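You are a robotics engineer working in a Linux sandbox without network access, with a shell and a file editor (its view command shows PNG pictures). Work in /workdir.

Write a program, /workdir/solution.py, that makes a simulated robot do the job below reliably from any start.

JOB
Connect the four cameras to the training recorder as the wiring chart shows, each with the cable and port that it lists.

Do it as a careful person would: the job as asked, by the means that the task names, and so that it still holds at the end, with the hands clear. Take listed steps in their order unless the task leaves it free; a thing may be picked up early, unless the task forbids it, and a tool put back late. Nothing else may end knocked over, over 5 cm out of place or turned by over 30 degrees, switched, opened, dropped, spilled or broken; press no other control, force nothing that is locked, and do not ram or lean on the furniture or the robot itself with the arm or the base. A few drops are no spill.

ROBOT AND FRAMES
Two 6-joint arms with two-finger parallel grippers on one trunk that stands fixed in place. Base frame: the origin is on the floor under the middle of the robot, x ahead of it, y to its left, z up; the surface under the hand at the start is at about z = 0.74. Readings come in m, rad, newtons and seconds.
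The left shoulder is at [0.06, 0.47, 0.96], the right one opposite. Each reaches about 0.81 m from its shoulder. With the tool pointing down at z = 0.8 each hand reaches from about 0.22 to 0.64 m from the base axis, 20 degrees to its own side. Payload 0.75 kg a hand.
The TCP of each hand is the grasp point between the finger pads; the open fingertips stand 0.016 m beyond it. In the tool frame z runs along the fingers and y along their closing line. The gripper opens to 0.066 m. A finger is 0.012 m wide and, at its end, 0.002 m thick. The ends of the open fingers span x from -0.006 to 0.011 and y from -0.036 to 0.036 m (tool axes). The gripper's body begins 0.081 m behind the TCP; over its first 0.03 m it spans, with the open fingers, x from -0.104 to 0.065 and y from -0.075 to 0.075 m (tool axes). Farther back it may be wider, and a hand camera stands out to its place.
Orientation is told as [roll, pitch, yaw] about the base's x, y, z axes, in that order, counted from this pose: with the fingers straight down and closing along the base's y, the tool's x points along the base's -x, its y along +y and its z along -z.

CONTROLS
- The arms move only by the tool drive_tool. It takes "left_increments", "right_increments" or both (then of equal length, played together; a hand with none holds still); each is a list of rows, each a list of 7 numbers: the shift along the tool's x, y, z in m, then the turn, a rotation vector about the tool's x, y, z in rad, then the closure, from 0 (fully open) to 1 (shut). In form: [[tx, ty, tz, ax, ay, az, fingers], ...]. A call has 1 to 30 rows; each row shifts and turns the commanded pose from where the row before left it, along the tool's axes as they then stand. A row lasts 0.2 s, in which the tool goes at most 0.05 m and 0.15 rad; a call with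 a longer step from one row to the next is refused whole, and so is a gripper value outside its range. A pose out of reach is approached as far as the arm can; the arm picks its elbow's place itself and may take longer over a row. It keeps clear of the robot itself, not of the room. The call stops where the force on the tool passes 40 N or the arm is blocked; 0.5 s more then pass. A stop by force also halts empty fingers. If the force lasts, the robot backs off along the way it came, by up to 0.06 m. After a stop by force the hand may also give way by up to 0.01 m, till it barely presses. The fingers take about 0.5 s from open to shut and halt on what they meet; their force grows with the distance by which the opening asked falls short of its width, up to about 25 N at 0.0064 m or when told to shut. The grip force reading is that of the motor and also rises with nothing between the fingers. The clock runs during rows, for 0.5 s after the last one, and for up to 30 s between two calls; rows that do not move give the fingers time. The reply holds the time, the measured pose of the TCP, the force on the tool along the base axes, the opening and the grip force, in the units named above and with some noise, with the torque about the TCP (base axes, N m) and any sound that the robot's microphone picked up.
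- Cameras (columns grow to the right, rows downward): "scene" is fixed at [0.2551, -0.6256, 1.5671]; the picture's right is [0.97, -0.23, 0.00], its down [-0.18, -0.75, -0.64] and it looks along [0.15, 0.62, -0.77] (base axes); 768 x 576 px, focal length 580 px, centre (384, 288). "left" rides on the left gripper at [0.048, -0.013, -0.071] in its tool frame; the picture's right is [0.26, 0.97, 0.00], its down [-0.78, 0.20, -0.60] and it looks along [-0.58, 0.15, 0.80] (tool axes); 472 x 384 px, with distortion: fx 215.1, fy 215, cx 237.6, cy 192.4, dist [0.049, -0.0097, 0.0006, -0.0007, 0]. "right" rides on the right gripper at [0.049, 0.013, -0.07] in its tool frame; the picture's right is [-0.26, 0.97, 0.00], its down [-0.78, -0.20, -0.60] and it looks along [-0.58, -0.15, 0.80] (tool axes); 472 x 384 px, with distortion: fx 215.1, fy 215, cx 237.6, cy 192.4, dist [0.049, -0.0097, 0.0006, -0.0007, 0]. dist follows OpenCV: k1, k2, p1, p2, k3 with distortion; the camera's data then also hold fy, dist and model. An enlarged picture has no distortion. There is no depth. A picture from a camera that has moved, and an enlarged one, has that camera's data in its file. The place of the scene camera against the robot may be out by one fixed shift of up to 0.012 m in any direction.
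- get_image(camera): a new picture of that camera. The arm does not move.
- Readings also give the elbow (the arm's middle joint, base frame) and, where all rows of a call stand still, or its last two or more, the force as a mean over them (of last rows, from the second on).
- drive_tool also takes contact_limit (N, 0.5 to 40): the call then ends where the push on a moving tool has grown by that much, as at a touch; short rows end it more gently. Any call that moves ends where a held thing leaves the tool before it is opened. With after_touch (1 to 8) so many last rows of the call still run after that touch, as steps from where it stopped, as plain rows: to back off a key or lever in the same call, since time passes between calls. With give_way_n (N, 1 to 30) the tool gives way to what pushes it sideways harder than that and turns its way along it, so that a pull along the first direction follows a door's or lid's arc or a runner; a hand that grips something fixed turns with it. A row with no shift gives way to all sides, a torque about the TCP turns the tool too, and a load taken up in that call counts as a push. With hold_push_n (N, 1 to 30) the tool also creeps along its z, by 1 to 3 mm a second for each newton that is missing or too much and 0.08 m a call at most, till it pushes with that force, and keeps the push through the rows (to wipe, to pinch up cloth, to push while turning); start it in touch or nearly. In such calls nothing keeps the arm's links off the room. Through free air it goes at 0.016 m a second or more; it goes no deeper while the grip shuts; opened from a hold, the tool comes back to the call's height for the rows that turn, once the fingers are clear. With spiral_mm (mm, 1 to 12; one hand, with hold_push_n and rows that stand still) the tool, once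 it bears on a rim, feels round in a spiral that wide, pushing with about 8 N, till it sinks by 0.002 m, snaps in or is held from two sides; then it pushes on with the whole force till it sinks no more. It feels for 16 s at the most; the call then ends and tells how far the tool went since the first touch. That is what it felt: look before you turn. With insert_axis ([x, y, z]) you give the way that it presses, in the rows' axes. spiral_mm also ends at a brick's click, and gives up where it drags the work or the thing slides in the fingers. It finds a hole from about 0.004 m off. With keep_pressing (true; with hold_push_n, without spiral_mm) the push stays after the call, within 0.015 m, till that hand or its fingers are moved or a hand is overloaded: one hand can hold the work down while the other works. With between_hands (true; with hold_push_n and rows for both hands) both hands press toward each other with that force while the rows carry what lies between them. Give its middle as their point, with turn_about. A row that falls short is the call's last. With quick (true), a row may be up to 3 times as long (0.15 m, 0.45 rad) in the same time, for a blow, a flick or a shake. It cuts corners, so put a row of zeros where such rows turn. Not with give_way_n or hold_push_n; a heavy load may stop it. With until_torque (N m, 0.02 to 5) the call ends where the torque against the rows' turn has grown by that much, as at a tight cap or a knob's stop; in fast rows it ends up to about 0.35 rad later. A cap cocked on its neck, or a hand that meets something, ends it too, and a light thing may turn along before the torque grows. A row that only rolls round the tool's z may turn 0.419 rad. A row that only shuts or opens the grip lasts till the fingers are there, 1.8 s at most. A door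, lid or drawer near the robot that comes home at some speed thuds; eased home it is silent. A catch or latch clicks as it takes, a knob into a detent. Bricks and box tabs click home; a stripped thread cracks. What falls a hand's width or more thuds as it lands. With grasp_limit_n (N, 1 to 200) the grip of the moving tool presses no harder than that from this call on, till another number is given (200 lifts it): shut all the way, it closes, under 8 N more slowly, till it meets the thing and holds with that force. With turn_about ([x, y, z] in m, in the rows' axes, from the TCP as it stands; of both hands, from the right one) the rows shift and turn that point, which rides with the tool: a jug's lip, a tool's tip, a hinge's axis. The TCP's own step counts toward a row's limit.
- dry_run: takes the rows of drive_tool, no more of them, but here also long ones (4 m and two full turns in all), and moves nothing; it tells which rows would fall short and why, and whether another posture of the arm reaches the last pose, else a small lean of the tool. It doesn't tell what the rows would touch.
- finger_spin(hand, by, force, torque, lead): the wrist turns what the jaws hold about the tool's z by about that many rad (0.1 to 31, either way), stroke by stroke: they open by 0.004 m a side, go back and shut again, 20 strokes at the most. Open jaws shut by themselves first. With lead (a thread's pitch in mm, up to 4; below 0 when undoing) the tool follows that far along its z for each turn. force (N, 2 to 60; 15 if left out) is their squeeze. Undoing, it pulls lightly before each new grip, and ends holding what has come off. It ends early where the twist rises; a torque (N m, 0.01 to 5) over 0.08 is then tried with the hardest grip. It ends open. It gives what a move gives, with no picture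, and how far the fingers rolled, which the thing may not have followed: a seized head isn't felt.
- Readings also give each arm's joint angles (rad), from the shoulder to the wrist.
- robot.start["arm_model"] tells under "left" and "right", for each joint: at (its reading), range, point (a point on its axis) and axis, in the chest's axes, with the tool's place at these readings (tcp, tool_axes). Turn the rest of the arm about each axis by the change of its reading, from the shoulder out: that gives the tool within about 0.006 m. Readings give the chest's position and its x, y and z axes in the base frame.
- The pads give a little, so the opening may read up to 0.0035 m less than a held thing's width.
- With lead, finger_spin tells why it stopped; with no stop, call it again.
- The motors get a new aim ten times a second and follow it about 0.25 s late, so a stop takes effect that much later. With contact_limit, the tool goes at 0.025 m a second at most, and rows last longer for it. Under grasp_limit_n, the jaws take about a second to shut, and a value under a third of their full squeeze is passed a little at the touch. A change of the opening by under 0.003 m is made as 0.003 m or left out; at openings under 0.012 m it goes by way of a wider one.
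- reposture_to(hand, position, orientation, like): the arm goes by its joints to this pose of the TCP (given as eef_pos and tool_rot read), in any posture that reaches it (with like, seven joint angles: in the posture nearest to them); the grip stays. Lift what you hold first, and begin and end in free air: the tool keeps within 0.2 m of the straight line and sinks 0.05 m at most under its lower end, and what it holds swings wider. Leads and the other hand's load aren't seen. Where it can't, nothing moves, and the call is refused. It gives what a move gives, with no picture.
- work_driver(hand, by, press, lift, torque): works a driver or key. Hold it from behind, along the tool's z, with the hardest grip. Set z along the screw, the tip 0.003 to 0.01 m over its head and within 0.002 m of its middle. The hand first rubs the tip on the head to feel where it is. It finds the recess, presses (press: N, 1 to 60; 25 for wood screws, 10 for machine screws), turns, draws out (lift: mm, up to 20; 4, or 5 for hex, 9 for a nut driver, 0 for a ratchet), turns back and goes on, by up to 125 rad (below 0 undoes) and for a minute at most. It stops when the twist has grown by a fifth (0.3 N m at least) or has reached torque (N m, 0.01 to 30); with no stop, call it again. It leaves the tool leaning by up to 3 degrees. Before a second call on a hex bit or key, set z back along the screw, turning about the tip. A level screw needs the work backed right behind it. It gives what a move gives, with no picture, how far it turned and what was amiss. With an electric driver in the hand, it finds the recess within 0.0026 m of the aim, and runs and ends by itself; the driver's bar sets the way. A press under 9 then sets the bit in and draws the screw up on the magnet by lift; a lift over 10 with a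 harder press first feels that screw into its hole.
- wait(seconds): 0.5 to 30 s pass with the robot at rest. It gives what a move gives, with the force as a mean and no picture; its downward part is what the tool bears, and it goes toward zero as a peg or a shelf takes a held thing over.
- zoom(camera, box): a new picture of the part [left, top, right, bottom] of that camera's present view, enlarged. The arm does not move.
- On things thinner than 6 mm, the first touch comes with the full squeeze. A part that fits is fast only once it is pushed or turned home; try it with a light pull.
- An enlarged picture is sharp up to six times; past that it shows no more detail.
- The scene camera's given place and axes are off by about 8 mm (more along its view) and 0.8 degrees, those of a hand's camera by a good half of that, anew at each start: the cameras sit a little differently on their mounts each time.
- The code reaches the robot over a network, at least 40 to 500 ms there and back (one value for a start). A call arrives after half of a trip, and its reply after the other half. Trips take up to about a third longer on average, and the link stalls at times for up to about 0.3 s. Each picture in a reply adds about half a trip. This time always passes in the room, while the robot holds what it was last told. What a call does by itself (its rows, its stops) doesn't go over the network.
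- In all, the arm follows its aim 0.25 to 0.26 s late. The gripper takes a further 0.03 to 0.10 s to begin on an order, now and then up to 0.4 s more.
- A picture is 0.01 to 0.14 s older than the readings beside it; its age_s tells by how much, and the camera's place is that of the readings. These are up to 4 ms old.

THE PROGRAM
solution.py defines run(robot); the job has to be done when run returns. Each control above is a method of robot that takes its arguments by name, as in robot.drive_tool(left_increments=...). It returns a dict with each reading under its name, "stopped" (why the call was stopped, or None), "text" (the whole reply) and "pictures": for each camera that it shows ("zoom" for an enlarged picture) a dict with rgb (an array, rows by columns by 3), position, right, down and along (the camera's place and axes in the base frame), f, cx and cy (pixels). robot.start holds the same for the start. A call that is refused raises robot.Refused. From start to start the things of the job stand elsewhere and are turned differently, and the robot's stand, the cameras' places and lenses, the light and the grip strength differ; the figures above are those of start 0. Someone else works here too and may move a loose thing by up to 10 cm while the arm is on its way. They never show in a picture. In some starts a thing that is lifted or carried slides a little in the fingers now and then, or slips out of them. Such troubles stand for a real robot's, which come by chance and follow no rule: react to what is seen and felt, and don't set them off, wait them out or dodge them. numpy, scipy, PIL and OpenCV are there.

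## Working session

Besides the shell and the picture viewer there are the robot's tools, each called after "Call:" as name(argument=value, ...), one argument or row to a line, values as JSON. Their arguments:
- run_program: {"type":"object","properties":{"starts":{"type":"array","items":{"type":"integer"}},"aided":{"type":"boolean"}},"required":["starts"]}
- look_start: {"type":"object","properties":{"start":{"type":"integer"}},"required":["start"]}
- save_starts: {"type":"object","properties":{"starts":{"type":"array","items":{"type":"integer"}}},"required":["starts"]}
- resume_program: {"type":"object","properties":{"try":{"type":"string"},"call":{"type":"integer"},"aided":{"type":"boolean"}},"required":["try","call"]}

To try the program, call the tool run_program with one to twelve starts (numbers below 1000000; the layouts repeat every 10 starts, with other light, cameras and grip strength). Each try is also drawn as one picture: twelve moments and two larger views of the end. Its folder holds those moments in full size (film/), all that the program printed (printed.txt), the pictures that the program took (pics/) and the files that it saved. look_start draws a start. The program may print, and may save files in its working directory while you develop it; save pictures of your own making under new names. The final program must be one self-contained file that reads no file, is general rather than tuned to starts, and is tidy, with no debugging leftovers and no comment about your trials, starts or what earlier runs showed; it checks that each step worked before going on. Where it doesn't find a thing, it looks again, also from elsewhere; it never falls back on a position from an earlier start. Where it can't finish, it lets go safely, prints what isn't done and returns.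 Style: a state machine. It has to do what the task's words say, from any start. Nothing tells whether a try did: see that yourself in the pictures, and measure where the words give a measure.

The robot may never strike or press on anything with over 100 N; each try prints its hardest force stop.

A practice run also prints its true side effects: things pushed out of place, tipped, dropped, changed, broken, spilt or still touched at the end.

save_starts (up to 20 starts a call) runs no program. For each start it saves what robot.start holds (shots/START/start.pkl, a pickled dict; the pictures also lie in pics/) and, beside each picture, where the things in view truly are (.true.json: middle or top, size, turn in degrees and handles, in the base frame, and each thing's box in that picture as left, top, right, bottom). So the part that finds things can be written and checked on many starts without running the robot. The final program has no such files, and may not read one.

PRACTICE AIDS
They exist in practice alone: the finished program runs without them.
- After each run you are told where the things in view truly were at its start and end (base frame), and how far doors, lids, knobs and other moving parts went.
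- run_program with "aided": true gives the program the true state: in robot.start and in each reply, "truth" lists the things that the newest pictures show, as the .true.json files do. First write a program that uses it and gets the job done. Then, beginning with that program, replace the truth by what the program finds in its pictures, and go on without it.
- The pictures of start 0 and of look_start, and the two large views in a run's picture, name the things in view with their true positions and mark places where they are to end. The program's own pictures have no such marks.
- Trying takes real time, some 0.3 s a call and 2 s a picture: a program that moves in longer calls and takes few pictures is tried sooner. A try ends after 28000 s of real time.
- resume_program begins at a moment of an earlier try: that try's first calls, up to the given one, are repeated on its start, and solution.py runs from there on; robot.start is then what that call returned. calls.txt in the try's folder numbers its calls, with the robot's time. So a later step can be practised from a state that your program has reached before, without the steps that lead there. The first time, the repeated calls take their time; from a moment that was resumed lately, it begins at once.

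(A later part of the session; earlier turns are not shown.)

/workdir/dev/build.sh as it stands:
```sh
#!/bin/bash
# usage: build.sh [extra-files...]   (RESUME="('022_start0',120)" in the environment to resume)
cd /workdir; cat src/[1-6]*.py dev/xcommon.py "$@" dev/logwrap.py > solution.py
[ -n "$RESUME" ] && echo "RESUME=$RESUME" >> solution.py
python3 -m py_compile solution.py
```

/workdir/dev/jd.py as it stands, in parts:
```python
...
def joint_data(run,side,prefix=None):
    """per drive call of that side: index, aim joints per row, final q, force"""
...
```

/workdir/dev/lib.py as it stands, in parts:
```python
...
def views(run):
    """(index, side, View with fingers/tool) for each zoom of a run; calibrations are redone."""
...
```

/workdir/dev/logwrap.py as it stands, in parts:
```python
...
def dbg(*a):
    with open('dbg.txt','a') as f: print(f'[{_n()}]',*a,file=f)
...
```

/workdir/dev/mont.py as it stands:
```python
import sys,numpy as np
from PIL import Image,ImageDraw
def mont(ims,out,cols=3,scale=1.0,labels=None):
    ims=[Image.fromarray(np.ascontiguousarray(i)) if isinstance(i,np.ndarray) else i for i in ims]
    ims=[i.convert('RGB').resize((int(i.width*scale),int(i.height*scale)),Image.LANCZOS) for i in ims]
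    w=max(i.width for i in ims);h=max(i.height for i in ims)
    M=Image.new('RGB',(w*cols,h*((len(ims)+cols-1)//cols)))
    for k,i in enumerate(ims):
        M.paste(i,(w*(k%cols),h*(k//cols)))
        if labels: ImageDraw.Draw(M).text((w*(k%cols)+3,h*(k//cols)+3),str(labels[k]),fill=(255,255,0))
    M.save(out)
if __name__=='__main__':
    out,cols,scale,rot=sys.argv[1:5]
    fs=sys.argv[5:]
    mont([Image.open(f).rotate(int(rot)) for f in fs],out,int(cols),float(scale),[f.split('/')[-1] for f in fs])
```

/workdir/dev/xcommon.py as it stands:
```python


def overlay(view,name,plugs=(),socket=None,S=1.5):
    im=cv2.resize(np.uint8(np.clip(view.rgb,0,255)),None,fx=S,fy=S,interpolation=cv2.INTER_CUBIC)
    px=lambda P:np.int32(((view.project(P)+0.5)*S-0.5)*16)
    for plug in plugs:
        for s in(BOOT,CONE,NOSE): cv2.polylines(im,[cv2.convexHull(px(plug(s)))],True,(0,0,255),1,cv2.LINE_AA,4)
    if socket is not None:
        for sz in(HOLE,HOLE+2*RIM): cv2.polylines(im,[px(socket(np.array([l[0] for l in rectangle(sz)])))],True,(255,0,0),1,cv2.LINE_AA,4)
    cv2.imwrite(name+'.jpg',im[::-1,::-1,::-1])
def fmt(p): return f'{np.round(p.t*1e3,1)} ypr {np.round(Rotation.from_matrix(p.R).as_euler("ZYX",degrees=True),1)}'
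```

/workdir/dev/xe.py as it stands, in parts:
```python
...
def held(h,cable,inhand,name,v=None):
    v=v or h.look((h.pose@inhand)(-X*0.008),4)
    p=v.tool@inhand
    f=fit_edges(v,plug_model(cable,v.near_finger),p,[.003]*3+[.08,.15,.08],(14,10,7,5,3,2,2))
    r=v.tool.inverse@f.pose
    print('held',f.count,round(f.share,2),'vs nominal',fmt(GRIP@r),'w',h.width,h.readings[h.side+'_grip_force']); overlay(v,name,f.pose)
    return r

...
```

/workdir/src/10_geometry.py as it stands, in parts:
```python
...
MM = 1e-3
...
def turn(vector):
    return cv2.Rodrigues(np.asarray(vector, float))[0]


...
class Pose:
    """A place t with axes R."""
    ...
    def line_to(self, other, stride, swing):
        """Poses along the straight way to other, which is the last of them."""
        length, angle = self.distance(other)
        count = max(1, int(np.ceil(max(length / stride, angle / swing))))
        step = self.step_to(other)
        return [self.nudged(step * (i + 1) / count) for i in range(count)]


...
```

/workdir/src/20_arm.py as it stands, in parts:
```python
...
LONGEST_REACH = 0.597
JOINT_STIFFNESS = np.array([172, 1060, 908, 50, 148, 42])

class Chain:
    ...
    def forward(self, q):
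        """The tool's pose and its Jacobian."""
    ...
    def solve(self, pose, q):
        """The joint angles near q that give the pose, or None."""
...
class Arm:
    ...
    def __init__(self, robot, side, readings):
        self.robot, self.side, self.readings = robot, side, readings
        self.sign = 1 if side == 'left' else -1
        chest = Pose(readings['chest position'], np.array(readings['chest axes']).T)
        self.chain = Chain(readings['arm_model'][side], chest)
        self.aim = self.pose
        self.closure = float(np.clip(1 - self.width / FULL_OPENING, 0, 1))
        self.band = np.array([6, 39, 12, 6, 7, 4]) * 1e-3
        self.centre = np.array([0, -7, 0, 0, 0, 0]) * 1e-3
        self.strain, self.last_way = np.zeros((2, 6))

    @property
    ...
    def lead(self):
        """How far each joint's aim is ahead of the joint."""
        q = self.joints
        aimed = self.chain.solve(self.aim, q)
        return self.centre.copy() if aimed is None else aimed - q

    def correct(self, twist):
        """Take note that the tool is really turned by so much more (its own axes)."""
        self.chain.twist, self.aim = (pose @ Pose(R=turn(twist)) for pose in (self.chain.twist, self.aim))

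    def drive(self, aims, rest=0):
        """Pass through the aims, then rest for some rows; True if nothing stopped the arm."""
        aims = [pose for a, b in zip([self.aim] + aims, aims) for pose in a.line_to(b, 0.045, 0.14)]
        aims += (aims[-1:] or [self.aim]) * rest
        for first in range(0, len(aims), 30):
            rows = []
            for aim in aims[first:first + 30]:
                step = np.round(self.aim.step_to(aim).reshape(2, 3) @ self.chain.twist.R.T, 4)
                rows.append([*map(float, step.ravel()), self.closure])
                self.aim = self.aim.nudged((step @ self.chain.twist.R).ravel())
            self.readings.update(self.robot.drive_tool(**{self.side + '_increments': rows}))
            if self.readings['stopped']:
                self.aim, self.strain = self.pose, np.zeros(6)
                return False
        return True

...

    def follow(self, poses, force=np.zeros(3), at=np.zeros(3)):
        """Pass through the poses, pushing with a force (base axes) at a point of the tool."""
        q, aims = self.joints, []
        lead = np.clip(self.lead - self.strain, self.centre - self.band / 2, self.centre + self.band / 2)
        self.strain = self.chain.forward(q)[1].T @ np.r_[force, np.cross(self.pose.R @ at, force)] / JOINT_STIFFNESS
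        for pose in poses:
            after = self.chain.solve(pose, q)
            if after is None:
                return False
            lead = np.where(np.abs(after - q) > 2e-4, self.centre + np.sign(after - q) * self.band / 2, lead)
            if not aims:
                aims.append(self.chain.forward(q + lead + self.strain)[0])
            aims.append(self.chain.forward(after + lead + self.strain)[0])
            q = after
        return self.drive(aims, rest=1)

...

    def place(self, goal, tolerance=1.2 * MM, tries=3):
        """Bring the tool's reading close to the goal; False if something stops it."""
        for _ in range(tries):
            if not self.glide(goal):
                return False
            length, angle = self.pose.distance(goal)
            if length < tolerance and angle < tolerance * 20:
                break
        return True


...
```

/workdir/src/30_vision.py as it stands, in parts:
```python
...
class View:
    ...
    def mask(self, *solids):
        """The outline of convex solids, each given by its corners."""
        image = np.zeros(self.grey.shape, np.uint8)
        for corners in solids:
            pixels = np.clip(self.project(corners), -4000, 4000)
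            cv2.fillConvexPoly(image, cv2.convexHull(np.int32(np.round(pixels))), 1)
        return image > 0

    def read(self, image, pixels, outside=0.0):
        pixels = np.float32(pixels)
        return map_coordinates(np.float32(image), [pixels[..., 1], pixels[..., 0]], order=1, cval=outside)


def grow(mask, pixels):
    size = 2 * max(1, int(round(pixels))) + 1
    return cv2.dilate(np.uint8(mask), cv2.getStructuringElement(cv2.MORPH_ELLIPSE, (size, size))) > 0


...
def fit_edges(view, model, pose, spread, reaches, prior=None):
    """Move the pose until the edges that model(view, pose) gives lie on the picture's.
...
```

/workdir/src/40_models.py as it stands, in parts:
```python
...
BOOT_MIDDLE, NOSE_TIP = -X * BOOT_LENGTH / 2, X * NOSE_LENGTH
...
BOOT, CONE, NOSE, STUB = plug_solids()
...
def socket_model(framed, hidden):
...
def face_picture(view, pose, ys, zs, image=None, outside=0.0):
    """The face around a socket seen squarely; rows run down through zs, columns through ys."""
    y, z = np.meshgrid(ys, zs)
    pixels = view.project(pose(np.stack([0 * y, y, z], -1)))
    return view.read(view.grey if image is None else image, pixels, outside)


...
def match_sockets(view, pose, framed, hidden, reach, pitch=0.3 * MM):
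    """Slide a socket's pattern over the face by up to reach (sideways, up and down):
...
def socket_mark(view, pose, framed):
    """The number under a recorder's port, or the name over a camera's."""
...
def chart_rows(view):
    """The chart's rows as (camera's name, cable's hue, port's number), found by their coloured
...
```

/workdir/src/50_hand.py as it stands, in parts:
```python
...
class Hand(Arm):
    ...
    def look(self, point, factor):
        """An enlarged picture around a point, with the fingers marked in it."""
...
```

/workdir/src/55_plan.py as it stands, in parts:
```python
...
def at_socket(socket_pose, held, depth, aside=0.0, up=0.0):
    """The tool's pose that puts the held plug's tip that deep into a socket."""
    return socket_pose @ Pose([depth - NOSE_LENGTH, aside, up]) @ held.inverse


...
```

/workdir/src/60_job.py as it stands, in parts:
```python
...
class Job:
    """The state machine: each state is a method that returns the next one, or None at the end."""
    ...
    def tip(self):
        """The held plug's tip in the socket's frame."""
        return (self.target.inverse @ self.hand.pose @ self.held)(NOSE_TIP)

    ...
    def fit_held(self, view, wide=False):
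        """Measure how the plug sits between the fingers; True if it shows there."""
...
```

```bash
cd /workdir && cat > dev/a21.py <<'EOF'
exec(open('/workdir/dev/jd.py').read().split("if __name__")[0])
np.set_printoptions(precision=0,suppress=True,linewidth=220,formatter={'float':lambda x:f'{x:5.1f}'})
for side,ranges in (('right',[(80,85),(200,207),(667,675),(728,736)]),('left',[(159,168)])):
    D=joint_data('022_start0',side)
    for a,b in ranges:
        S=[d for d in D if a<=d['i']<b]; d0=S[0]
        print(side,'J',(d0['J'][:3]*1e3).round().tolist())
        for p,d in zip([d0]+S,S):
            print(d['i'],'dq',(d['q']-p['q'])*1e3,'lead',((d['A'][-1]-d['q'])-(d0['A'][-1]-d0['q']))*1e3,'F',d['F'],'M',d['M']*10)
EOF
python3 dev/a21.py
```

```text
right J [[-486.0, -91.0, -147.0, -150.0, -73.0, 0.0], [373.0, -147.0, -239.0, 69.0, -184.0, -0.0], [0.0, -610.0, -324.0, -60.0, -29.0, 0.0]]
80 dq [  0.0   0.0   0.0   0.0   0.0   0.0] lead [  0.0   0.0   0.0   0.0   0.0   0.0] F [-12.9 -20.0   2.5] M [  1.8  -1.1   1.0]
81 dq [ -5.6   3.2   1.9 -12.1  -7.4   8.4] lead [-10.9  -1.7  -5.1  -1.7  -0.7 -11.7] F [ -5.4  -1.3   3.8] M [ -3.0   1.7  -1.6]
82 dq [ -1.5  -1.8   4.0   3.6  -5.0 -15.3] lead [-33.2  -1.9  -4.0 -20.6  -5.9  -4.6] F [-21.1 -15.1   4.3] M [  0.2  -1.4   0.2]
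83 dq [ -0.1   3.0  -6.3   0.9   5.4   1.2] lead [-46.9  -3.6  -1.0 -37.6 -13.2  -5.8] F [-29.3 -20.0   4.3] M [  2.0  -1.0   0.3]
84 dq [  1.6  -1.6   7.9  -8.6  -8.9   6.6] lead [-63.1  -2.1 -10.5 -45.1  -7.0 -13.0] F [-29.1 -11.6   3.9] M [  2.7   2.1  -1.0]
right J [[-450.0, -97.0, -173.0, -145.0, -81.0, 0.0], [373.0, -143.0, -255.0, 71.0, -181.0, -0.0], [0.0, -582.0, -308.0, -51.0, -24.0, 0.0]]
200 dq [  0.0   0.0   0.0   0.0   0.0   0.0] lead [  0.0   0.0   0.0   0.0   0.0   0.0] F [-11.1 -16.6   1.6] M [  3.0  -0.5   0.8]
201 dq [ -7.6   0.5  -8.5   3.5   6.6 -14.1] lead [ -6.2   3.5  -4.3  -4.2  -2.1  -0.6] F [-13.3 -15.7   2.2] M [  2.0  -1.7   1.1]
202 dq [ -2.1   5.2 -10.2   3.8  12.8 -15.8] lead [-27.7  -4.8   3.4 -21.6 -17.2   2.8] F [-21.7 -17.3   3.5] M [  1.8  -1.4   0.8]
203 dq [ -0.5   0.6  -0.7   0.7  -1.2   1.0] lead [-42.1  -6.8   6.8 -38.7 -22.4   0.8] F [-14.4   2.8   7.0] M [ -3.6   2.5  -2.5]
204 dq [ -0.4  -0.6   1.5   0.3  -1.9  -3.1] lead [-55.0  -5.1   1.6 -54.6 -22.7   3.1] F [-28.7 -11.1   4.1] M [  2.8   2.6  -1.1]
205 dq [  0.6  -0.6   1.7  -2.6  -1.2   0.3] lead [-68.7  -4.9  -1.1 -68.0 -24.7   2.8] F [-35.1 -13.6   4.5] M [  2.7   3.6  -2.0]
206 dq [  0.3   3.8  -9.3  12.9   3.9  -7.8] lead [ -0.3  -6.2  13.5  -7.0 -10.9   7.8] F [-11.7 -15.7   1.0] M [  1.2  -1.4   0.7]
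right J [[-197.0, -142.0, -348.0, -57.0, -12.0, 0.0], [368.0, -101.0, -247.0, 4.0, -199.0, -0.0], [0.0, -414.0, -242.0, -29.0, -7.0, 0.0]]
667 dq [  0.0   0.0   0.0   0.0   0.0   0.0] lead [  0.0   0.0   0.0   0.0   0.0   0.0] F [ -1.8  -0.6  -6.7] M [  0.0  -0.3   0.1]
668 dq [ -8.5   2.5  -5.4 -43.2 -11.2  38.4] lead [ -1.4  31.8  -3.5  21.3  -0.7 -24.2] F [ -8.9  -2.6   4.7] M [ -2.1   0.2  -1.3]
669 dq [  1.4   3.2  -3.2  -6.2   1.3   2.6] lead [ -2.7  -2.4  11.6  27.8  -1.7 -26.8] F [  8.5   8.0  -9.1] M [ -1.7   0.4  -1.6]
670 dq [ -7.4   1.9  -9.6  37.2  -1.6 -48.1] lead [ -7.3  29.8  -6.6  10.2   9.7 -11.0] F [-12.4  -3.8   2.7] M [  2.6   0.6   1.7]
671 dq [ -4.9   5.3 -10.9  21.8   1.7 -32.6] lead [-12.4  26.7  -5.6  -4.8   8.0   4.7] F [-14.3  -0.9   2.3] M [ -2.4   1.6   0.0]
672 dq [ -1.6   4.5  -7.6   0.9   3.9  -3.0] lead [-20.6  26.9  -9.4  -1.4   3.4  -6.5] F [-20.6  -3.3   6.5] M [  2.7   1.6   1.6]
673 dq [ -8.0   4.2  -6.8  -0.1  -8.4  -9.4] lead [-22.3  25.5 -11.9   2.1  11.6 -10.6] F [-20.4  -0.7   3.2] M [  2.2   2.0   2.3]
674 dq [  2.3   0.7   1.5 -20.3  -0.2  31.5] lead [  3.5  28.3  -1.5  20.5   0.2 -31.8] F [ -5.0  -0.1   4.3] M [ -1.1   1.1  -2.1]
right J [[-415.0, -111.0, -209.0, -133.0, -105.0, 0.0], [378.0, -138.0, -258.0, 88.0, -168.0, -0.0], [0.0, -561.0, -297.0, -29.0, -27.0, 0.0]]
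728 dq [  0.0   0.0   0.0   0.0   0.0   0.0] lead [  0.0   0.0   0.0   0.0   0.0   0.0] F [ -6.7  -7.3   3.4] M [ -2.7   0.9  -0.1]
729 dq [ -9.4   6.1 -12.2   4.6  14.7  -3.9] lead [ -7.0  -4.4  -0.2 -14.6   1.6   0.0] F [-10.3  -6.5   3.9] M [ -0.5   0.0  -0.1]
730 dq [  0.6   1.1  -4.1  -8.5 -10.0  -2.2] lead [ -7.5 -45.0  15.6 -12.1   4.5   2.2] F [ 11.4  19.3  -6.1] M [ -1.6   2.5  -0.2]
731 dq [ -4.9   4.8  -9.9   6.3   5.8 -15.9] lead [-23.4   1.1  -9.4 -23.8  10.3   6.6] F [-16.7  -8.9   0.9] M [  2.4  -1.4   2.1]
732 dq [ -2.7   5.3  -9.8  -2.1   4.3   0.7] lead [-36.0  -0.1  -9.1 -34.8   5.0   1.6] F [-22.4  -8.4   1.9] M [  2.6  -1.3   1.9]
733 dq [ -3.5   9.6 -19.5  -2.5  11.5 -12.4] lead [-48.4  -5.7   0.2 -45.5  -6.6   9.0] F [-23.4  -5.1   3.5] M [ -1.1   2.7   0.2]
734 dq [ -2.8   7.3 -12.9  -3.4   5.4   4.0] lead [-62.5  -5.2  -5.7 -54.7  -7.7  -2.1] F [-33.1  -9.3   5.0] M [  2.0  -0.2   1.0]
735 dq [ -0.2   1.7  -4.5   4.6   4.5  -0.2] lead [  0.2  -3.9   4.6  -4.6   2.6   0.2] F [-13.4 -15.0   2.7] M [  1.4  -2.2   0.4]
left J [[-281.0, -122.0, -298.0, -64.0, -36.0, 0.0], [-370.0, 113.0, 276.0, -18.0, 192.0, 0.0], [-0.0, -462.0, -273.0, -29.0, -39.0, 0.0]]
159 dq [  0.0   0.0   0.0   0.0   0.0   0.0] lead [  0.0   0.0   0.0   0.0   0.0   0.0] F [  0.7  -0.5  -6.3] M [ -2.2  -0.2  -0.4]
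160 dq [ -8.9   2.8  -5.2  10.6   0.6 -10.1] lead [ -2.8  32.9  -5.6  -7.1   1.6   1.1] F [-11.4   4.0   4.5] M [  0.8   1.7  -0.1]
161 dq [  2.2  -1.3  -6.1  -5.8   8.5   7.9] lead [  0.7   1.9   0.9  -1.8  -7.1  -6.3] F [ -2.9   1.8  -5.0] M [ -2.5   1.0  -0.2]
162 dq [ -2.5   5.2  -7.9   5.6   1.8 -10.8] lead [ -2.8  -3.3  20.7  -6.9 -16.0   3.7] F [  8.6  -9.4  -6.7] M [  2.6   1.7   1.5]
163 dq [ -8.1  -0.4  -1.4  27.5  -5.5 -44.4] lead [-12.8  31.7  -5.3 -19.5  -1.0  15.9] F [-13.4   4.6   3.6] M [ -1.8  -0.6  -1.7]
164 dq [ -2.1   1.9  -3.9   6.3   0.5 -15.3] lead [-21.6  30.6  -5.0 -30.0  -4.6  26.2] F [-19.8   3.9   4.4] M [ -0.2   0.5  -1.0]
165 dq [ -1.0   3.5  -3.4 -21.2   0.9  20.0] lead [-29.9  28.5  -7.5 -11.5  -6.4   0.6] F [-22.9   4.9   6.9] M [ -1.5   2.0  -0.8]
166 dq [ -2.4   1.4  -2.9  12.2  -0.1 -24.4] lead [-40.3  29.1 -12.1 -23.4  -7.2  12.8] F [-28.2   1.9   5.9] M [  3.0   3.1  -0.9]
167 dq [ -0.5   1.5  -4.0  15.9   3.1 -10.0] lead [  0.9  30.7   3.7 -14.9  -2.7  13.3] F [ -9.6   7.0   3.5] M [ -2.2  -1.8  -1.8]
```

```bash
cd /workdir && cp -r src dev/src_ctx3 && python3 - <<'EOF'
s=open('src/20_arm.py').read()
s=s.replace("JOINT_STIFFNESS = np.array([172, 1060, 908, 50, 148, 42])","JOINT_STIFFNESS = np.array([172, 150, 220, 50, 100, 42])")
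s=s.replace("""        self.band = np.array([6, 39, 12, 6, 7, 4]) * 1e-3
        self.centre = np.array([0, -7, 0, 0, 0, 0]) * 1e-3
        self.strain, self.last_way = np.zeros((2, 6))
""","""        self.upper_edge = np.array([3, 5, 7, 3, 0, 2]) * 1e-3
        self.shoulder_play = 0.074
        self.strain = np.zeros(6)
""")
s=s.replace("return self.centre.copy() if aimed is None else aimed - q","return self.upper_edge.copy() if aimed is None else aimed - q")
a=s.index("    def correct(self"); 
s=s[:a]+'''    def lever(self, q):
        return max(0.25, abs(self.chain.forward(q)[1][2, 1]))

    def band(self, q):
        """The width of each joint's band; the shoulder's grows with the arm's weight on it."""
        return np.array([0.005, self.shoulder_play * self.lever(q), 0.011, 0.004, 0.005, 0.004])

'''+s[a:]
s=s.replace("            self.readings.update(self.robot.drive_tool(","            self.readings['heard'] = ''\n            self.readings.update(self.robot.drive_tool(")
a=s.index("    def follow(self"); b=s.index("    def place(self")
s=s[:a]+'''    def follow(self, poses, force=np.zeros(3), at=np.zeros(3), rest=1):
        """Pass through the poses, pushing with a force (base axes) at a point of the tool.
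        Gives the joints' planned path, or None if the arm was stopped."""
        path, aims = [self.joints], []
        lead = np.clip(self.lead - self.strain, self.upper_edge - self.band(path[0]), self.upper_edge)
        torque = self.chain.forward(path[0])[1].T @ np.r_[force, np.cross(self.pose.R @ at, force)]
        self.strain = torque / JOINT_STIFFNESS
        for pose in poses:
            q = self.chain.solve(pose, path[-1])
            if q is None:
                return None
            step = q - path[-1]
            before, lead = lead, np.where(np.abs(step) > 2e-4, self.upper_edge - (step < 0) * self.band(q), lead)
            if not aims and np.abs(lead - before).max() > 0.02:
                aims.append(self.chain.forward(path[-1] + lead + self.strain)[0])
            aims.append(self.chain.forward(q + lead + self.strain)[0])
            path.append(q)
        return np.array(path) if self.drive(aims, rest) else None

    def move(self, poses):
        """Follow the poses through free air, and learn from where the joints come to rest."""
        path = self.follow(poses)
        if path is not None:
            self.learn_band(path)
        return path is not None

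    def glide(self, goal, stride=0.012):
        return self.move(self.pose.line_to(goal, stride, 0.08))

    def learn_band(self, path):
        """A joint that has surely moved one way at last rests at that edge of its band."""
        q, lead, steps = self.joints, self.lead, np.diff(path, axis=0)
        way, band = np.sign(steps[-1]), self.band(q)
        onward = np.cumprod(steps[::-1] * way > -2e-4, axis=0)
        run = (steps[::-1] * way * onward).sum(0)
        sure = (run > 0.004 + band / 3) | (onward[-1] > 0) & (run > 1e-3) & ((q - path[0]) * way > 2e-3)
        edge = np.where(sure, lead + (way < 0) * band, np.clip(self.upper_edge, lead, lead + band))
        if sure[1] and way[1] < 0:
            self.shoulder_play = np.clip(self.shoulder_play - 0.6 * (edge - self.upper_edge)[1] / self.lever(q), 0.03, 0.13)
            edge[1] = self.upper_edge[1]
        self.upper_edge = np.clip(self.upper_edge + 0.75 * (edge - self.upper_edge), -0.05, 0.05)

'''+s[b:]
open('src/20_arm.py','w').write(s)
EOF
cat > dev/e20.py <<'EOF'

def resumed(job):
    for h in job.hands:
        h.upper_edge=np.array([3,5,7,3,0,2])*1e-3; h.shoulder_play=.074; h.__dict__.pop('band',None)
    return job.survey
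def _align(self):
    hand, socket = self.hand, self.pick.socket
    for gap, aside, reach in ((26, 6, 14), (11, 4, 8)):
        hand.glide(at_socket(self.target, self.held, -gap * MM, -aside * MM * hand.sign, -3 * MM))
        view = hand.look(((hand.pose @ self.held).t + self.target.t) / 2, 3.4)
        if gap>15: self.fit_held(view)
        plug = view.tool @ self.held
        hidden = view.fingers | grow(view.mask(plug(NOSE), plug(BOOT)) | view.coloured & (view.saturation > 0.3), 3)
        places = match_sockets(view, self.target, socket.framed, hidden, [14 * MM] * 2)
        fit = fit_edges(view, socket_model(socket.framed, hidden), places[0][1],[8 * MM] * 3 + [0.015] * 3, (6, 4, 3, 2))
        dbg('socket', fit.count, round(fit.share, 2), fmt(fit.pose),np.round(self.tip()*1e3,1)); self.target=fit.pose
    return self.enter
def _try(self,bias):
    hand=self.hand; tip=self.held(NOSE_TIP); R=self.target.R
    at=lambda d,a=0,u=0,r=0: at_socket(self.target,self.held,d*MM,(a+bias[0])*MM,(u+bias[1])*MM)@Pose(R=turn(Z*r))
    P=lambda: self.tip()*1e3-[0,*bias]
    T=lambda: np.round(self.tip()*1e3,1)
    t0=hand.readings['time_s']; log=[]
    hand.move([at(-8,0,6),at(-5.5,0,5),at(-3,0,4)]); log.append(T())
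    hand.follow([at(-0.5,0,3.5),at(1.5,0,3)],rest=0); log.append(T())
    hand.follow([at(1.5,0,3)],R@[2.5,0,0],tip,rest=0); log.append(T())
    d0=min(P()[0],2.8)
    for k in range(5):
        d,a,u=P()
        if d>d0+1.5 or u<-3.5: break
        W=[.02,.045,0,-.045,-.02,0.02,0.045,0,-0.045,0]
        hand.follow([at(d0,a*max(0,1-(i+1)/2),u-3.5*(i+1)/10,w) for i,w in enumerate(W)],R@[2.5,0,-.5],tip,rest=0); log.append(T())
        if P()[2]>u-.7 and k: break
    d,a,u=P()
    hand.follow([at(d+.5,a,u),at(d+1,a,u)],R@[6,0,0],tip,rest=0)
    dbg('try',bias,*log,'=>',T(),'IN' if T()[0]>d0+2.5 else 'no',round(hand.readings['time_s']-t0,1),'edge',np.round(hand.upper_edge*1e3),round(hand.shoulder_play,3))
    d,a,u=P()
    hand.follow([at(d-1,a,u),at(-1,a,u),at(-5,a,u)])
def _enter(self):
    for bias in [(0,0),(0,0),(0,1),(0,-1),(.7,0),(-.7,0),(1.4,0),(-1.4,0),(0,0),(0,1.5),(0,0)]: _try(self,bias)
    hand=self.hand
    hand.glide(at_socket(self.target,self.held,-.026,-.005*hand.sign,-.003)); v=hand.look(self.target.t,3.4); self.fit_held(v)
    return None
Job.align=_align; Job.enter=_enter
EOF
RESUME="('022_start0',54)" dev/build.sh dev/e20.py
```

```text
(no output)
```

Call:
resume_program(
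  try="runs/022_start0",
  call=54,
)

```text
start 0: the program ran to its end; ended at 250 s after 97 calls; force stops 0; side effects: cw green cable b is still touched; picture: runs/026_start0/film.png
truly, at the start (base frame, m): red network cable middle [0.344, 0.314, 0.743]; red plug middle [0.255, 0.158, 0.745], turned 163.0 degrees; red plug middle [0.3, 0.13, 0.745], turned 163.0 degrees; green network cable middle [0.372, -0.231, 0.743]; green plug middle [0.349, -0.048, 0.745], turned -2.0 degrees; green plug middle [0.397, -0.049, 0.745], turned -2.0 degrees; orange network cable middle [0.412, 0.3, 0.745]; orange plug middle [0.391, 0.109, 0.745], turned 179.0 degrees; orange plug middle [0.431, 0.128, 0.745], turned 174.0 degrees; purple network cable middle [0.288, -0.235, 0.743]; purple plug middle [0.254, -0.055, 0.745], turned 4.0 degrees; purple plug middle [0.302, -0.051, 0.745], turned 4.0 degrees
truly, at the end (base frame, m): red network cable middle [0.344, 0.314, 0.743]; red plug middle [0.3, 0.13, 0.745], turned 163.0 degrees; green network cable middle [0.338, -0.114, 0.746]; green plug middle [0.331, 0.052, 0.745], turned -11.0 degrees; green plug middle [0.417, 0.02, 0.77], turned -90.0 degrees; orange network cable middle [0.412, 0.3, 0.745]; orange plug middle [0.391, 0.109, 0.745], turned 179.0 degrees; orange plug middle [0.431, 0.128, 0.745], turned 174.0 degrees; purple network cable middle [0.286, -0.235, 0.743]; purple plug middle [0.254, -0.055, 0.745], turned 4.0 degrees; purple plug middle [0.302, -0.051, 0.745], turned -2.0 degrees
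```

```bash
cd /workdir; grep -E "try|socket|held|text|down|stopp" $(ls -d runs/* | tail -1)/dbg.txt | sed 's/^\[[0-9]*\] //; s/  */ /g; s/\[ /[/g'
```

```text
down [0.6 0.3 -0.1 -5.5 1.9 -1.7]
held 114 0.61 [-2.1 -0.2 1. ] ypr [-0.5 -0.9 -1.2] w 0.0129
held 105 0.99 [-0.9 -0.5 0. ] ypr [0.2 -1.6 -0.7] w 0.0129
socket 150 1.0 [462.1 16.4 771.4] ypr [-0.2 -1.3 0.7] [-25. 6.5 -3.5]
socket 118 1.0 [463.4 16.3 771.1] ypr [-0.1 -0.5 0.7] [-10.7 3.7 -2.8]
try (0, 0) [-1.9 -0.1 3.8] [1.4 0.1 -0.3] [3. -0.5 0.6] [4. 0.7 -1.6] [6. 0.1 -1.7] => [8.6 0.1 -1.3] IN 10.6 edge [3. 11. 8. -5. -2. 8.] 0.072
try (0, 0) [-3.7 -0.4 1.6] [0.9 -0.4 0.9] [2.5 -0.4 3.2] [5.2 -0.2 -1.2] => [7.4 -0.2 -1.3] IN 7.4 edge [2. 11. 7. -2. -1. 5.] 0.072
try (0, 1) [-2.6 -2. 2.6] [-0.2 -1.3 0.6] [2.5 -2.5 0.9] [3.6 1.1 -2.4] [6.1 0.4 -2.1] => [8.1 0.3 -1.8] IN 10.1 edge [4. 11. 7. -2. -3. 5.] 0.072
try (0, -1) [-4. -0.5 0.5] [0.8 0.5 -0.6] [2.5 -0.8 0. ] [3.7 0.8 -2.8] [3.2 1.1 -3.5] [3.1 1.6 -4.6] => [3.2 1.6 -4.5] no 13.0 edge [2. 11. 5. 1. -3. 3.] 0.072
try (0.7, 0) [-3. 1.1 1.4] [-0.2 0.6 -0.3] [2.8 -1.5 0.4] [3.6 0.7 -3.8] => [6.5 -0. -3.1] IN 7.7 edge [2. 11. 9. 1. -3. 8.] 0.072
try (-0.7, 0) [-3.8 -1.7 -0.8] [-0.9 -1.3 -0.4] [2.6 0.1 4.6] [3.2 -1.3 -1.4] [3.4 0.5 -4. ] => [3.6 0.5 -3.9] no 10.3 edge [5. 11. 6. -4. 1. 14.] 0.072
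try (1.4, 0) [-5.1 1.4 0.6] [0.8 0.1 0.7] [2.3 0.6 4.5] [2.8 1.6 -0.5] [3.4 -0.2 -4.2] => [6. -0.3 -3.4] IN 10.4 edge [3. 11. 6. -7. 1. 11.] 0.072
try (-1.4, 0) [-3.3 -2.2 0.9] [0.2 -1.8 -0.7] [2.5 -2.7 1.4] [5. -0.1 -3.5] => [6.4 0.1 -3.3] IN 7.6 edge [3. 11. 7. -6. 1. 11.] 0.072
try (0, 0) [-3.3 -1.1 2.4] [0.2 -0.1 1.8] [2.4 -0.9 2.4] [3. 1.5 -1.3] [5.6 -0. -3.2] => [6.5 -0.2 -3.3] IN 10.5 edge [4. 11. 4. -6. 2. 14.] 0.072
try (0, 1.5) [-3.6 -0.9 2.4] [0.8 0.2 1.5] [2.4 -0.7 1.7] [4.8 -0.2 -3.1] => [6.5 -0.3 -3.2] IN 7.5 edge [3. 11. 5. -3. -0. 10.] 0.072
try (0, 0) [-3.7 -1.2 2. ] [1.4 -0.3 1.6] [2.7 -0.6 2.6] [2.7 1.5 -0.8] [5.1 0.1 -3.4] => [6.7 -0. -3.2] IN 10.4 edge [5. 13. -4. -7. 7. 11.] 0.072
held 87 0.94 [-1.2 -0.4 1.6] ypr [0.3 -6.8 -0.4] w 0.0129
```

```bash
cd /workdir && cat > dev/a22.py <<'EOF'
exec(open('/workdir/dev/lib.py').read())
V,H=views('022_start0'); V={i:(s,f) for i,s,f in V}
ids=[15,16,22,23,33,48]
mont([np.uint8(np.clip(V[i][1]().rgb,0,255))[::-1,::-1] for i in ids],'/tmp/m.png',3,1.2,ids)
EOF
python3 dev/a22.py
```

```text
(no output)
```

View /tmp/m.png

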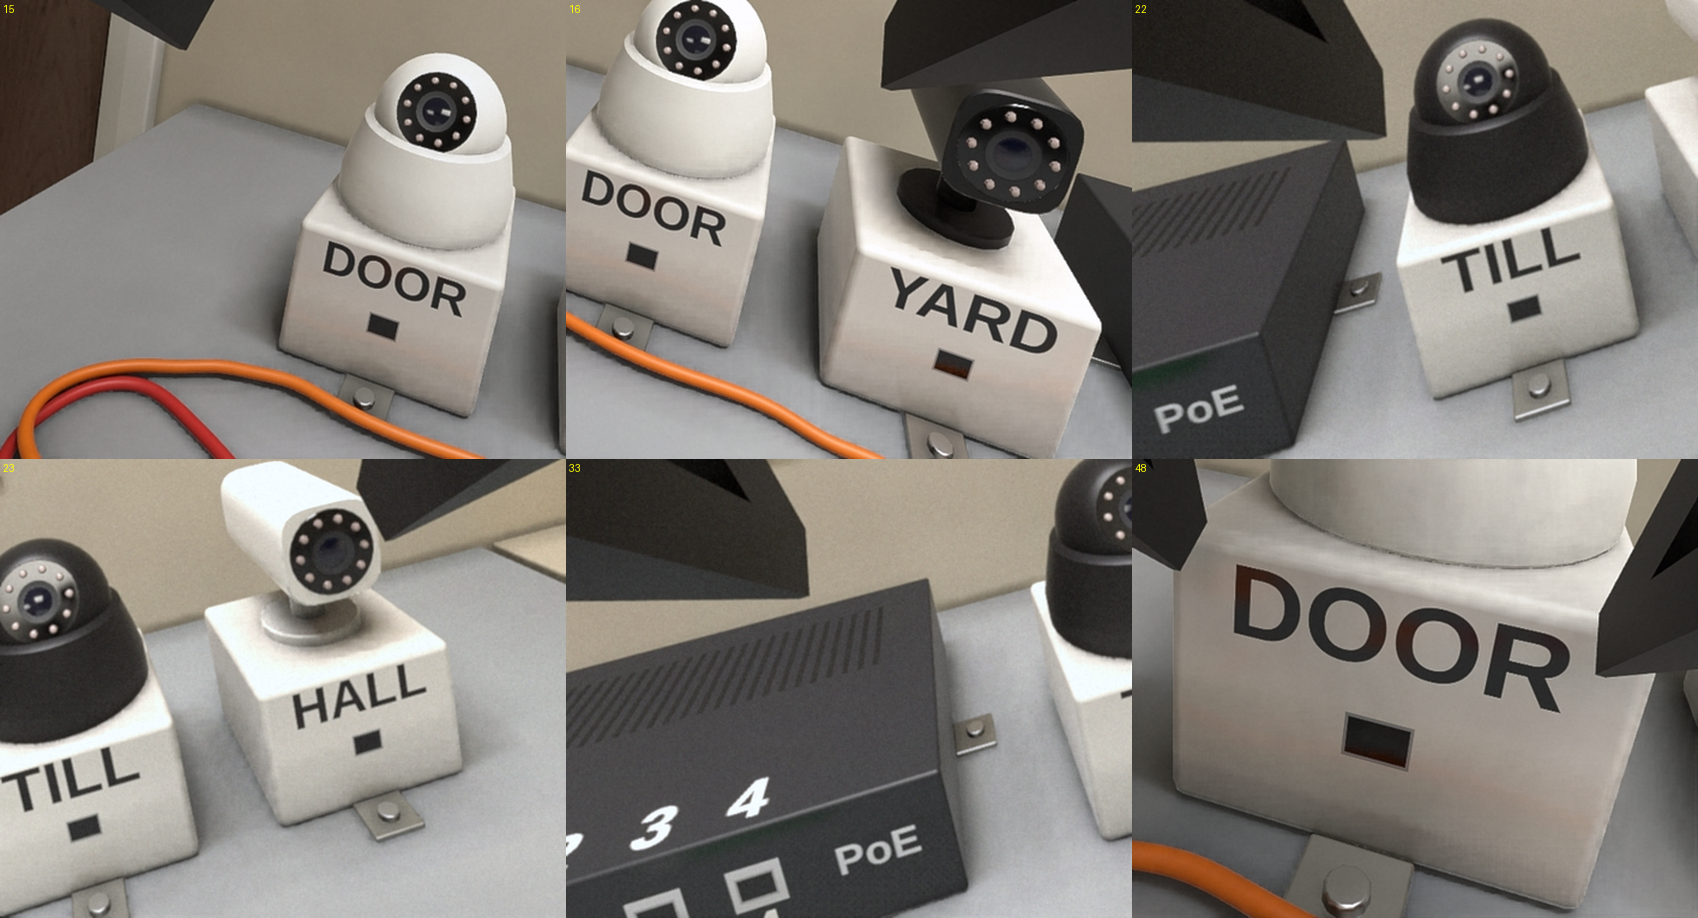

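```bash
cd /workdir && cat > dev/a22.py <<'EOF'
exec(open('/workdir/dev/lib.py').read())
V,H=views('022_start0'); V={i:(s,f) for i,s,f in V}
rows,_=chart_rows(V[10][1]()); np.set_printoptions(precision=2)
ims=[]
for i,faces in ((23,[Pose([x,-.38,.782]) for x in(.44,.49,.54)]),(48,[Pose([.465,.33,.775])]),(15,[Pose([x,.38,.782]) for x in(.44,.49,.54)])):
    v=V[i][1]()
    places=[p for f in faces for p in match_sockets(v,f,False,v.fingers,(.16,.05),.6*MM)]
    for sc,p in sorted(places,key=lambda p:-p[0])[:4]:
        fit=fit_edges(v,socket_model(False,v.fingers),p,[0.04] * 3 + [0.06] * 3, (5, 4, 3, 3, 2, 2))
        m=socket_mark(v,fit.pose,False)
        print(i,round(sc,2),fit.count,round(fit.share,2),fmt(fit.pose),None if m is None else np.array([r[0]@m for r in rows]))
        ys, zs = np.arange(120, -120, -1) * 0.4 * MM, (np.arange(40, -40, -1) * 0.4 + 25) * MM
        ims.append(np.uint8(np.nan_to_num(face_picture(v,fit.pose,ys,zs,np.where(v.fingers,np.nan,v.grey),np.nan))))
mont(ims,'/tmp/m.png',4,1.6)
EOF
python3 dev/a22.py
```

```text
23 0.95 16 1.0 [ 460.3 -406.2  760.4] ypr [-1.1 -1.2  1.8] [ 0.16  0.12 -0.17  0.07]
23 0.95 19 1.0 [ 469.6 -267.9  762.7] ypr [-1.1 -0.4  2. ] None
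23 0.94 20 1.0 [ 466.9 -268.2  765. ] ypr [-1.1 -0.9  2. ] None
23 0.93 16 1.0 [ 466.1 -408.8  755.4] ypr [-1.7 -0.3  1.6] [ 0.16  0.12 -0.18  0.06]
48 0.95 43 1.0 [461.7 322.4 772.6] ypr [-1.7 -0.3 -0. ] None
48 0.66 14 0.3 [463.7 343.6 821.9] ypr [-0.1 -0.2 -0.1] None
48 0.58 10 0.43 [464.6 375.1 746.8] ypr [-0.4 -0.5 -0.5] None
48 0.57 20 0.47 [452.5 322.2 759. ] ypr [-1.1  0.4  1. ] [ 0.07  0.09  0.05 -0.34]
15 0.96 18 1.0 [471.6 317.  766.6] ypr [-0.6 -0.5  0.5] [-0.04 -0.11 -0.06  0.67]
15 0.92 18 1.0 [468.3 316.8 769.2] ypr [-0.8 -1.   0.4] [-0.04 -0.1  -0.04  0.67]
15 0.67 0 0.0 [439.4 282.8 737.1] ypr [ 0.2  0.  -0.2] None
15 0.66 0 0.0 [440.  507.8 827.6] ypr [0. 0. 0.] None
```

View /tmp/m.png

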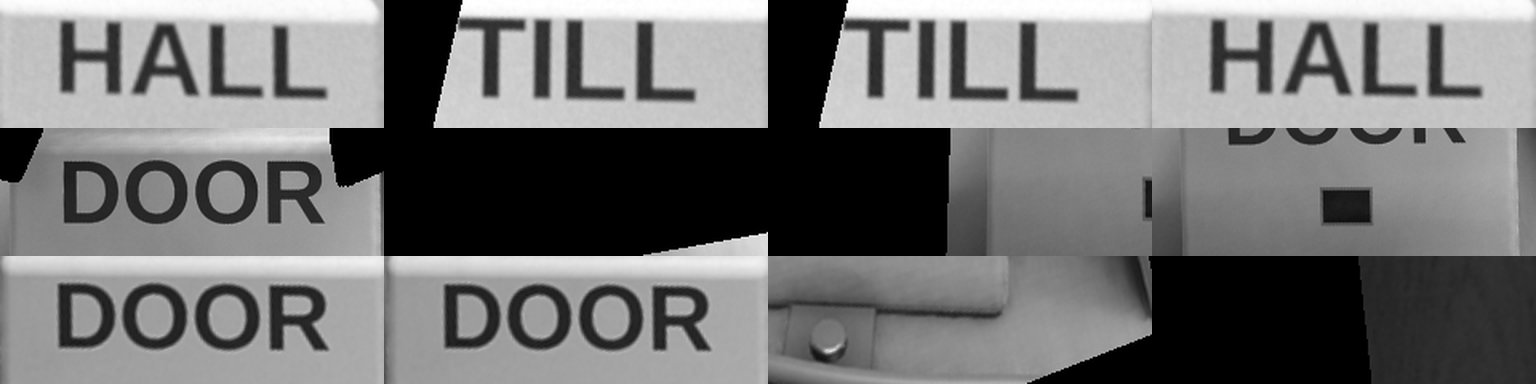

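```bash
cd /workdir && cat > dev/a23.py <<'EOF'
exec(open('/workdir/dev/lib.py').read())
ims=[];big=[]
for run in ('022_start0','020_start1','021_start11','021_start22','021_start35'):
    V,H=views(run)
    for i,s,f in V[:8]:
        v=f()
        if abs(v.camera.R[2,2])>.3: continue
        rows,_=chart_rows(v)
        if len(big)<3: big.append(np.uint8(np.clip(v.rgb,0,255))[::-1,::-1])
        for r in rows: ims.append(np.uint8(np.clip(np.hstack([r[0].reshape(24,64),r[2].reshape(24,64)])*1800+90,0,255)))
mont(ims,'/tmp/a.png',8,1.5); mont(big,'/tmp/b.png',3,1.1)
from PIL import Image
mont([Image.open('/tmp/a.png'),Image.open('/tmp/b.png')],'/tmp/m.png',1)
EOF
python3 dev/a23.py
```

```text
Traceback (most recent call last):
  File "/workdir/dev/a23.py", line 11, in <module>
    mont(ims,'/tmp/a.png',8,1.5); mont(big,'/tmp/b.png',3,1.1)
    ~~~~^^^^^^^^^^^^^^^^^^^^^^^^
  File "/workdir/dev/mont.py", line 6, in mont
    w=max(i.width for i in ims);h=max(i.height for i in ims)
ValueError: max() iterable argument is empty
```

View /tmp/m.png

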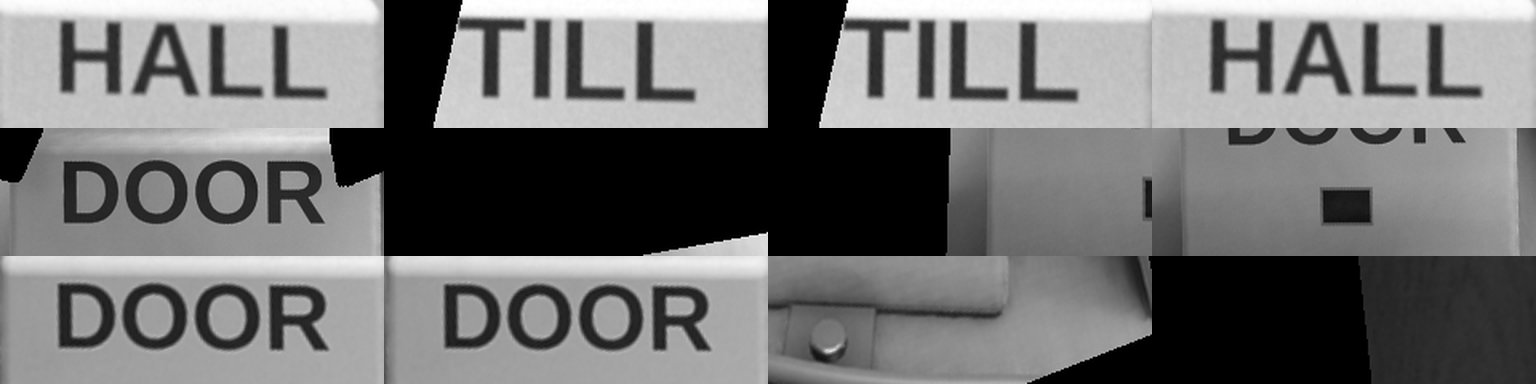

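```bash
cd /workdir && sed -i 's/if abs(v.camera.R\[2,2\])>.3: continue/if v.ray(v.size\/2)[2]<-.35: continue/' dev/a23.py && python3 dev/a23.py
```

```text
(no output)
```

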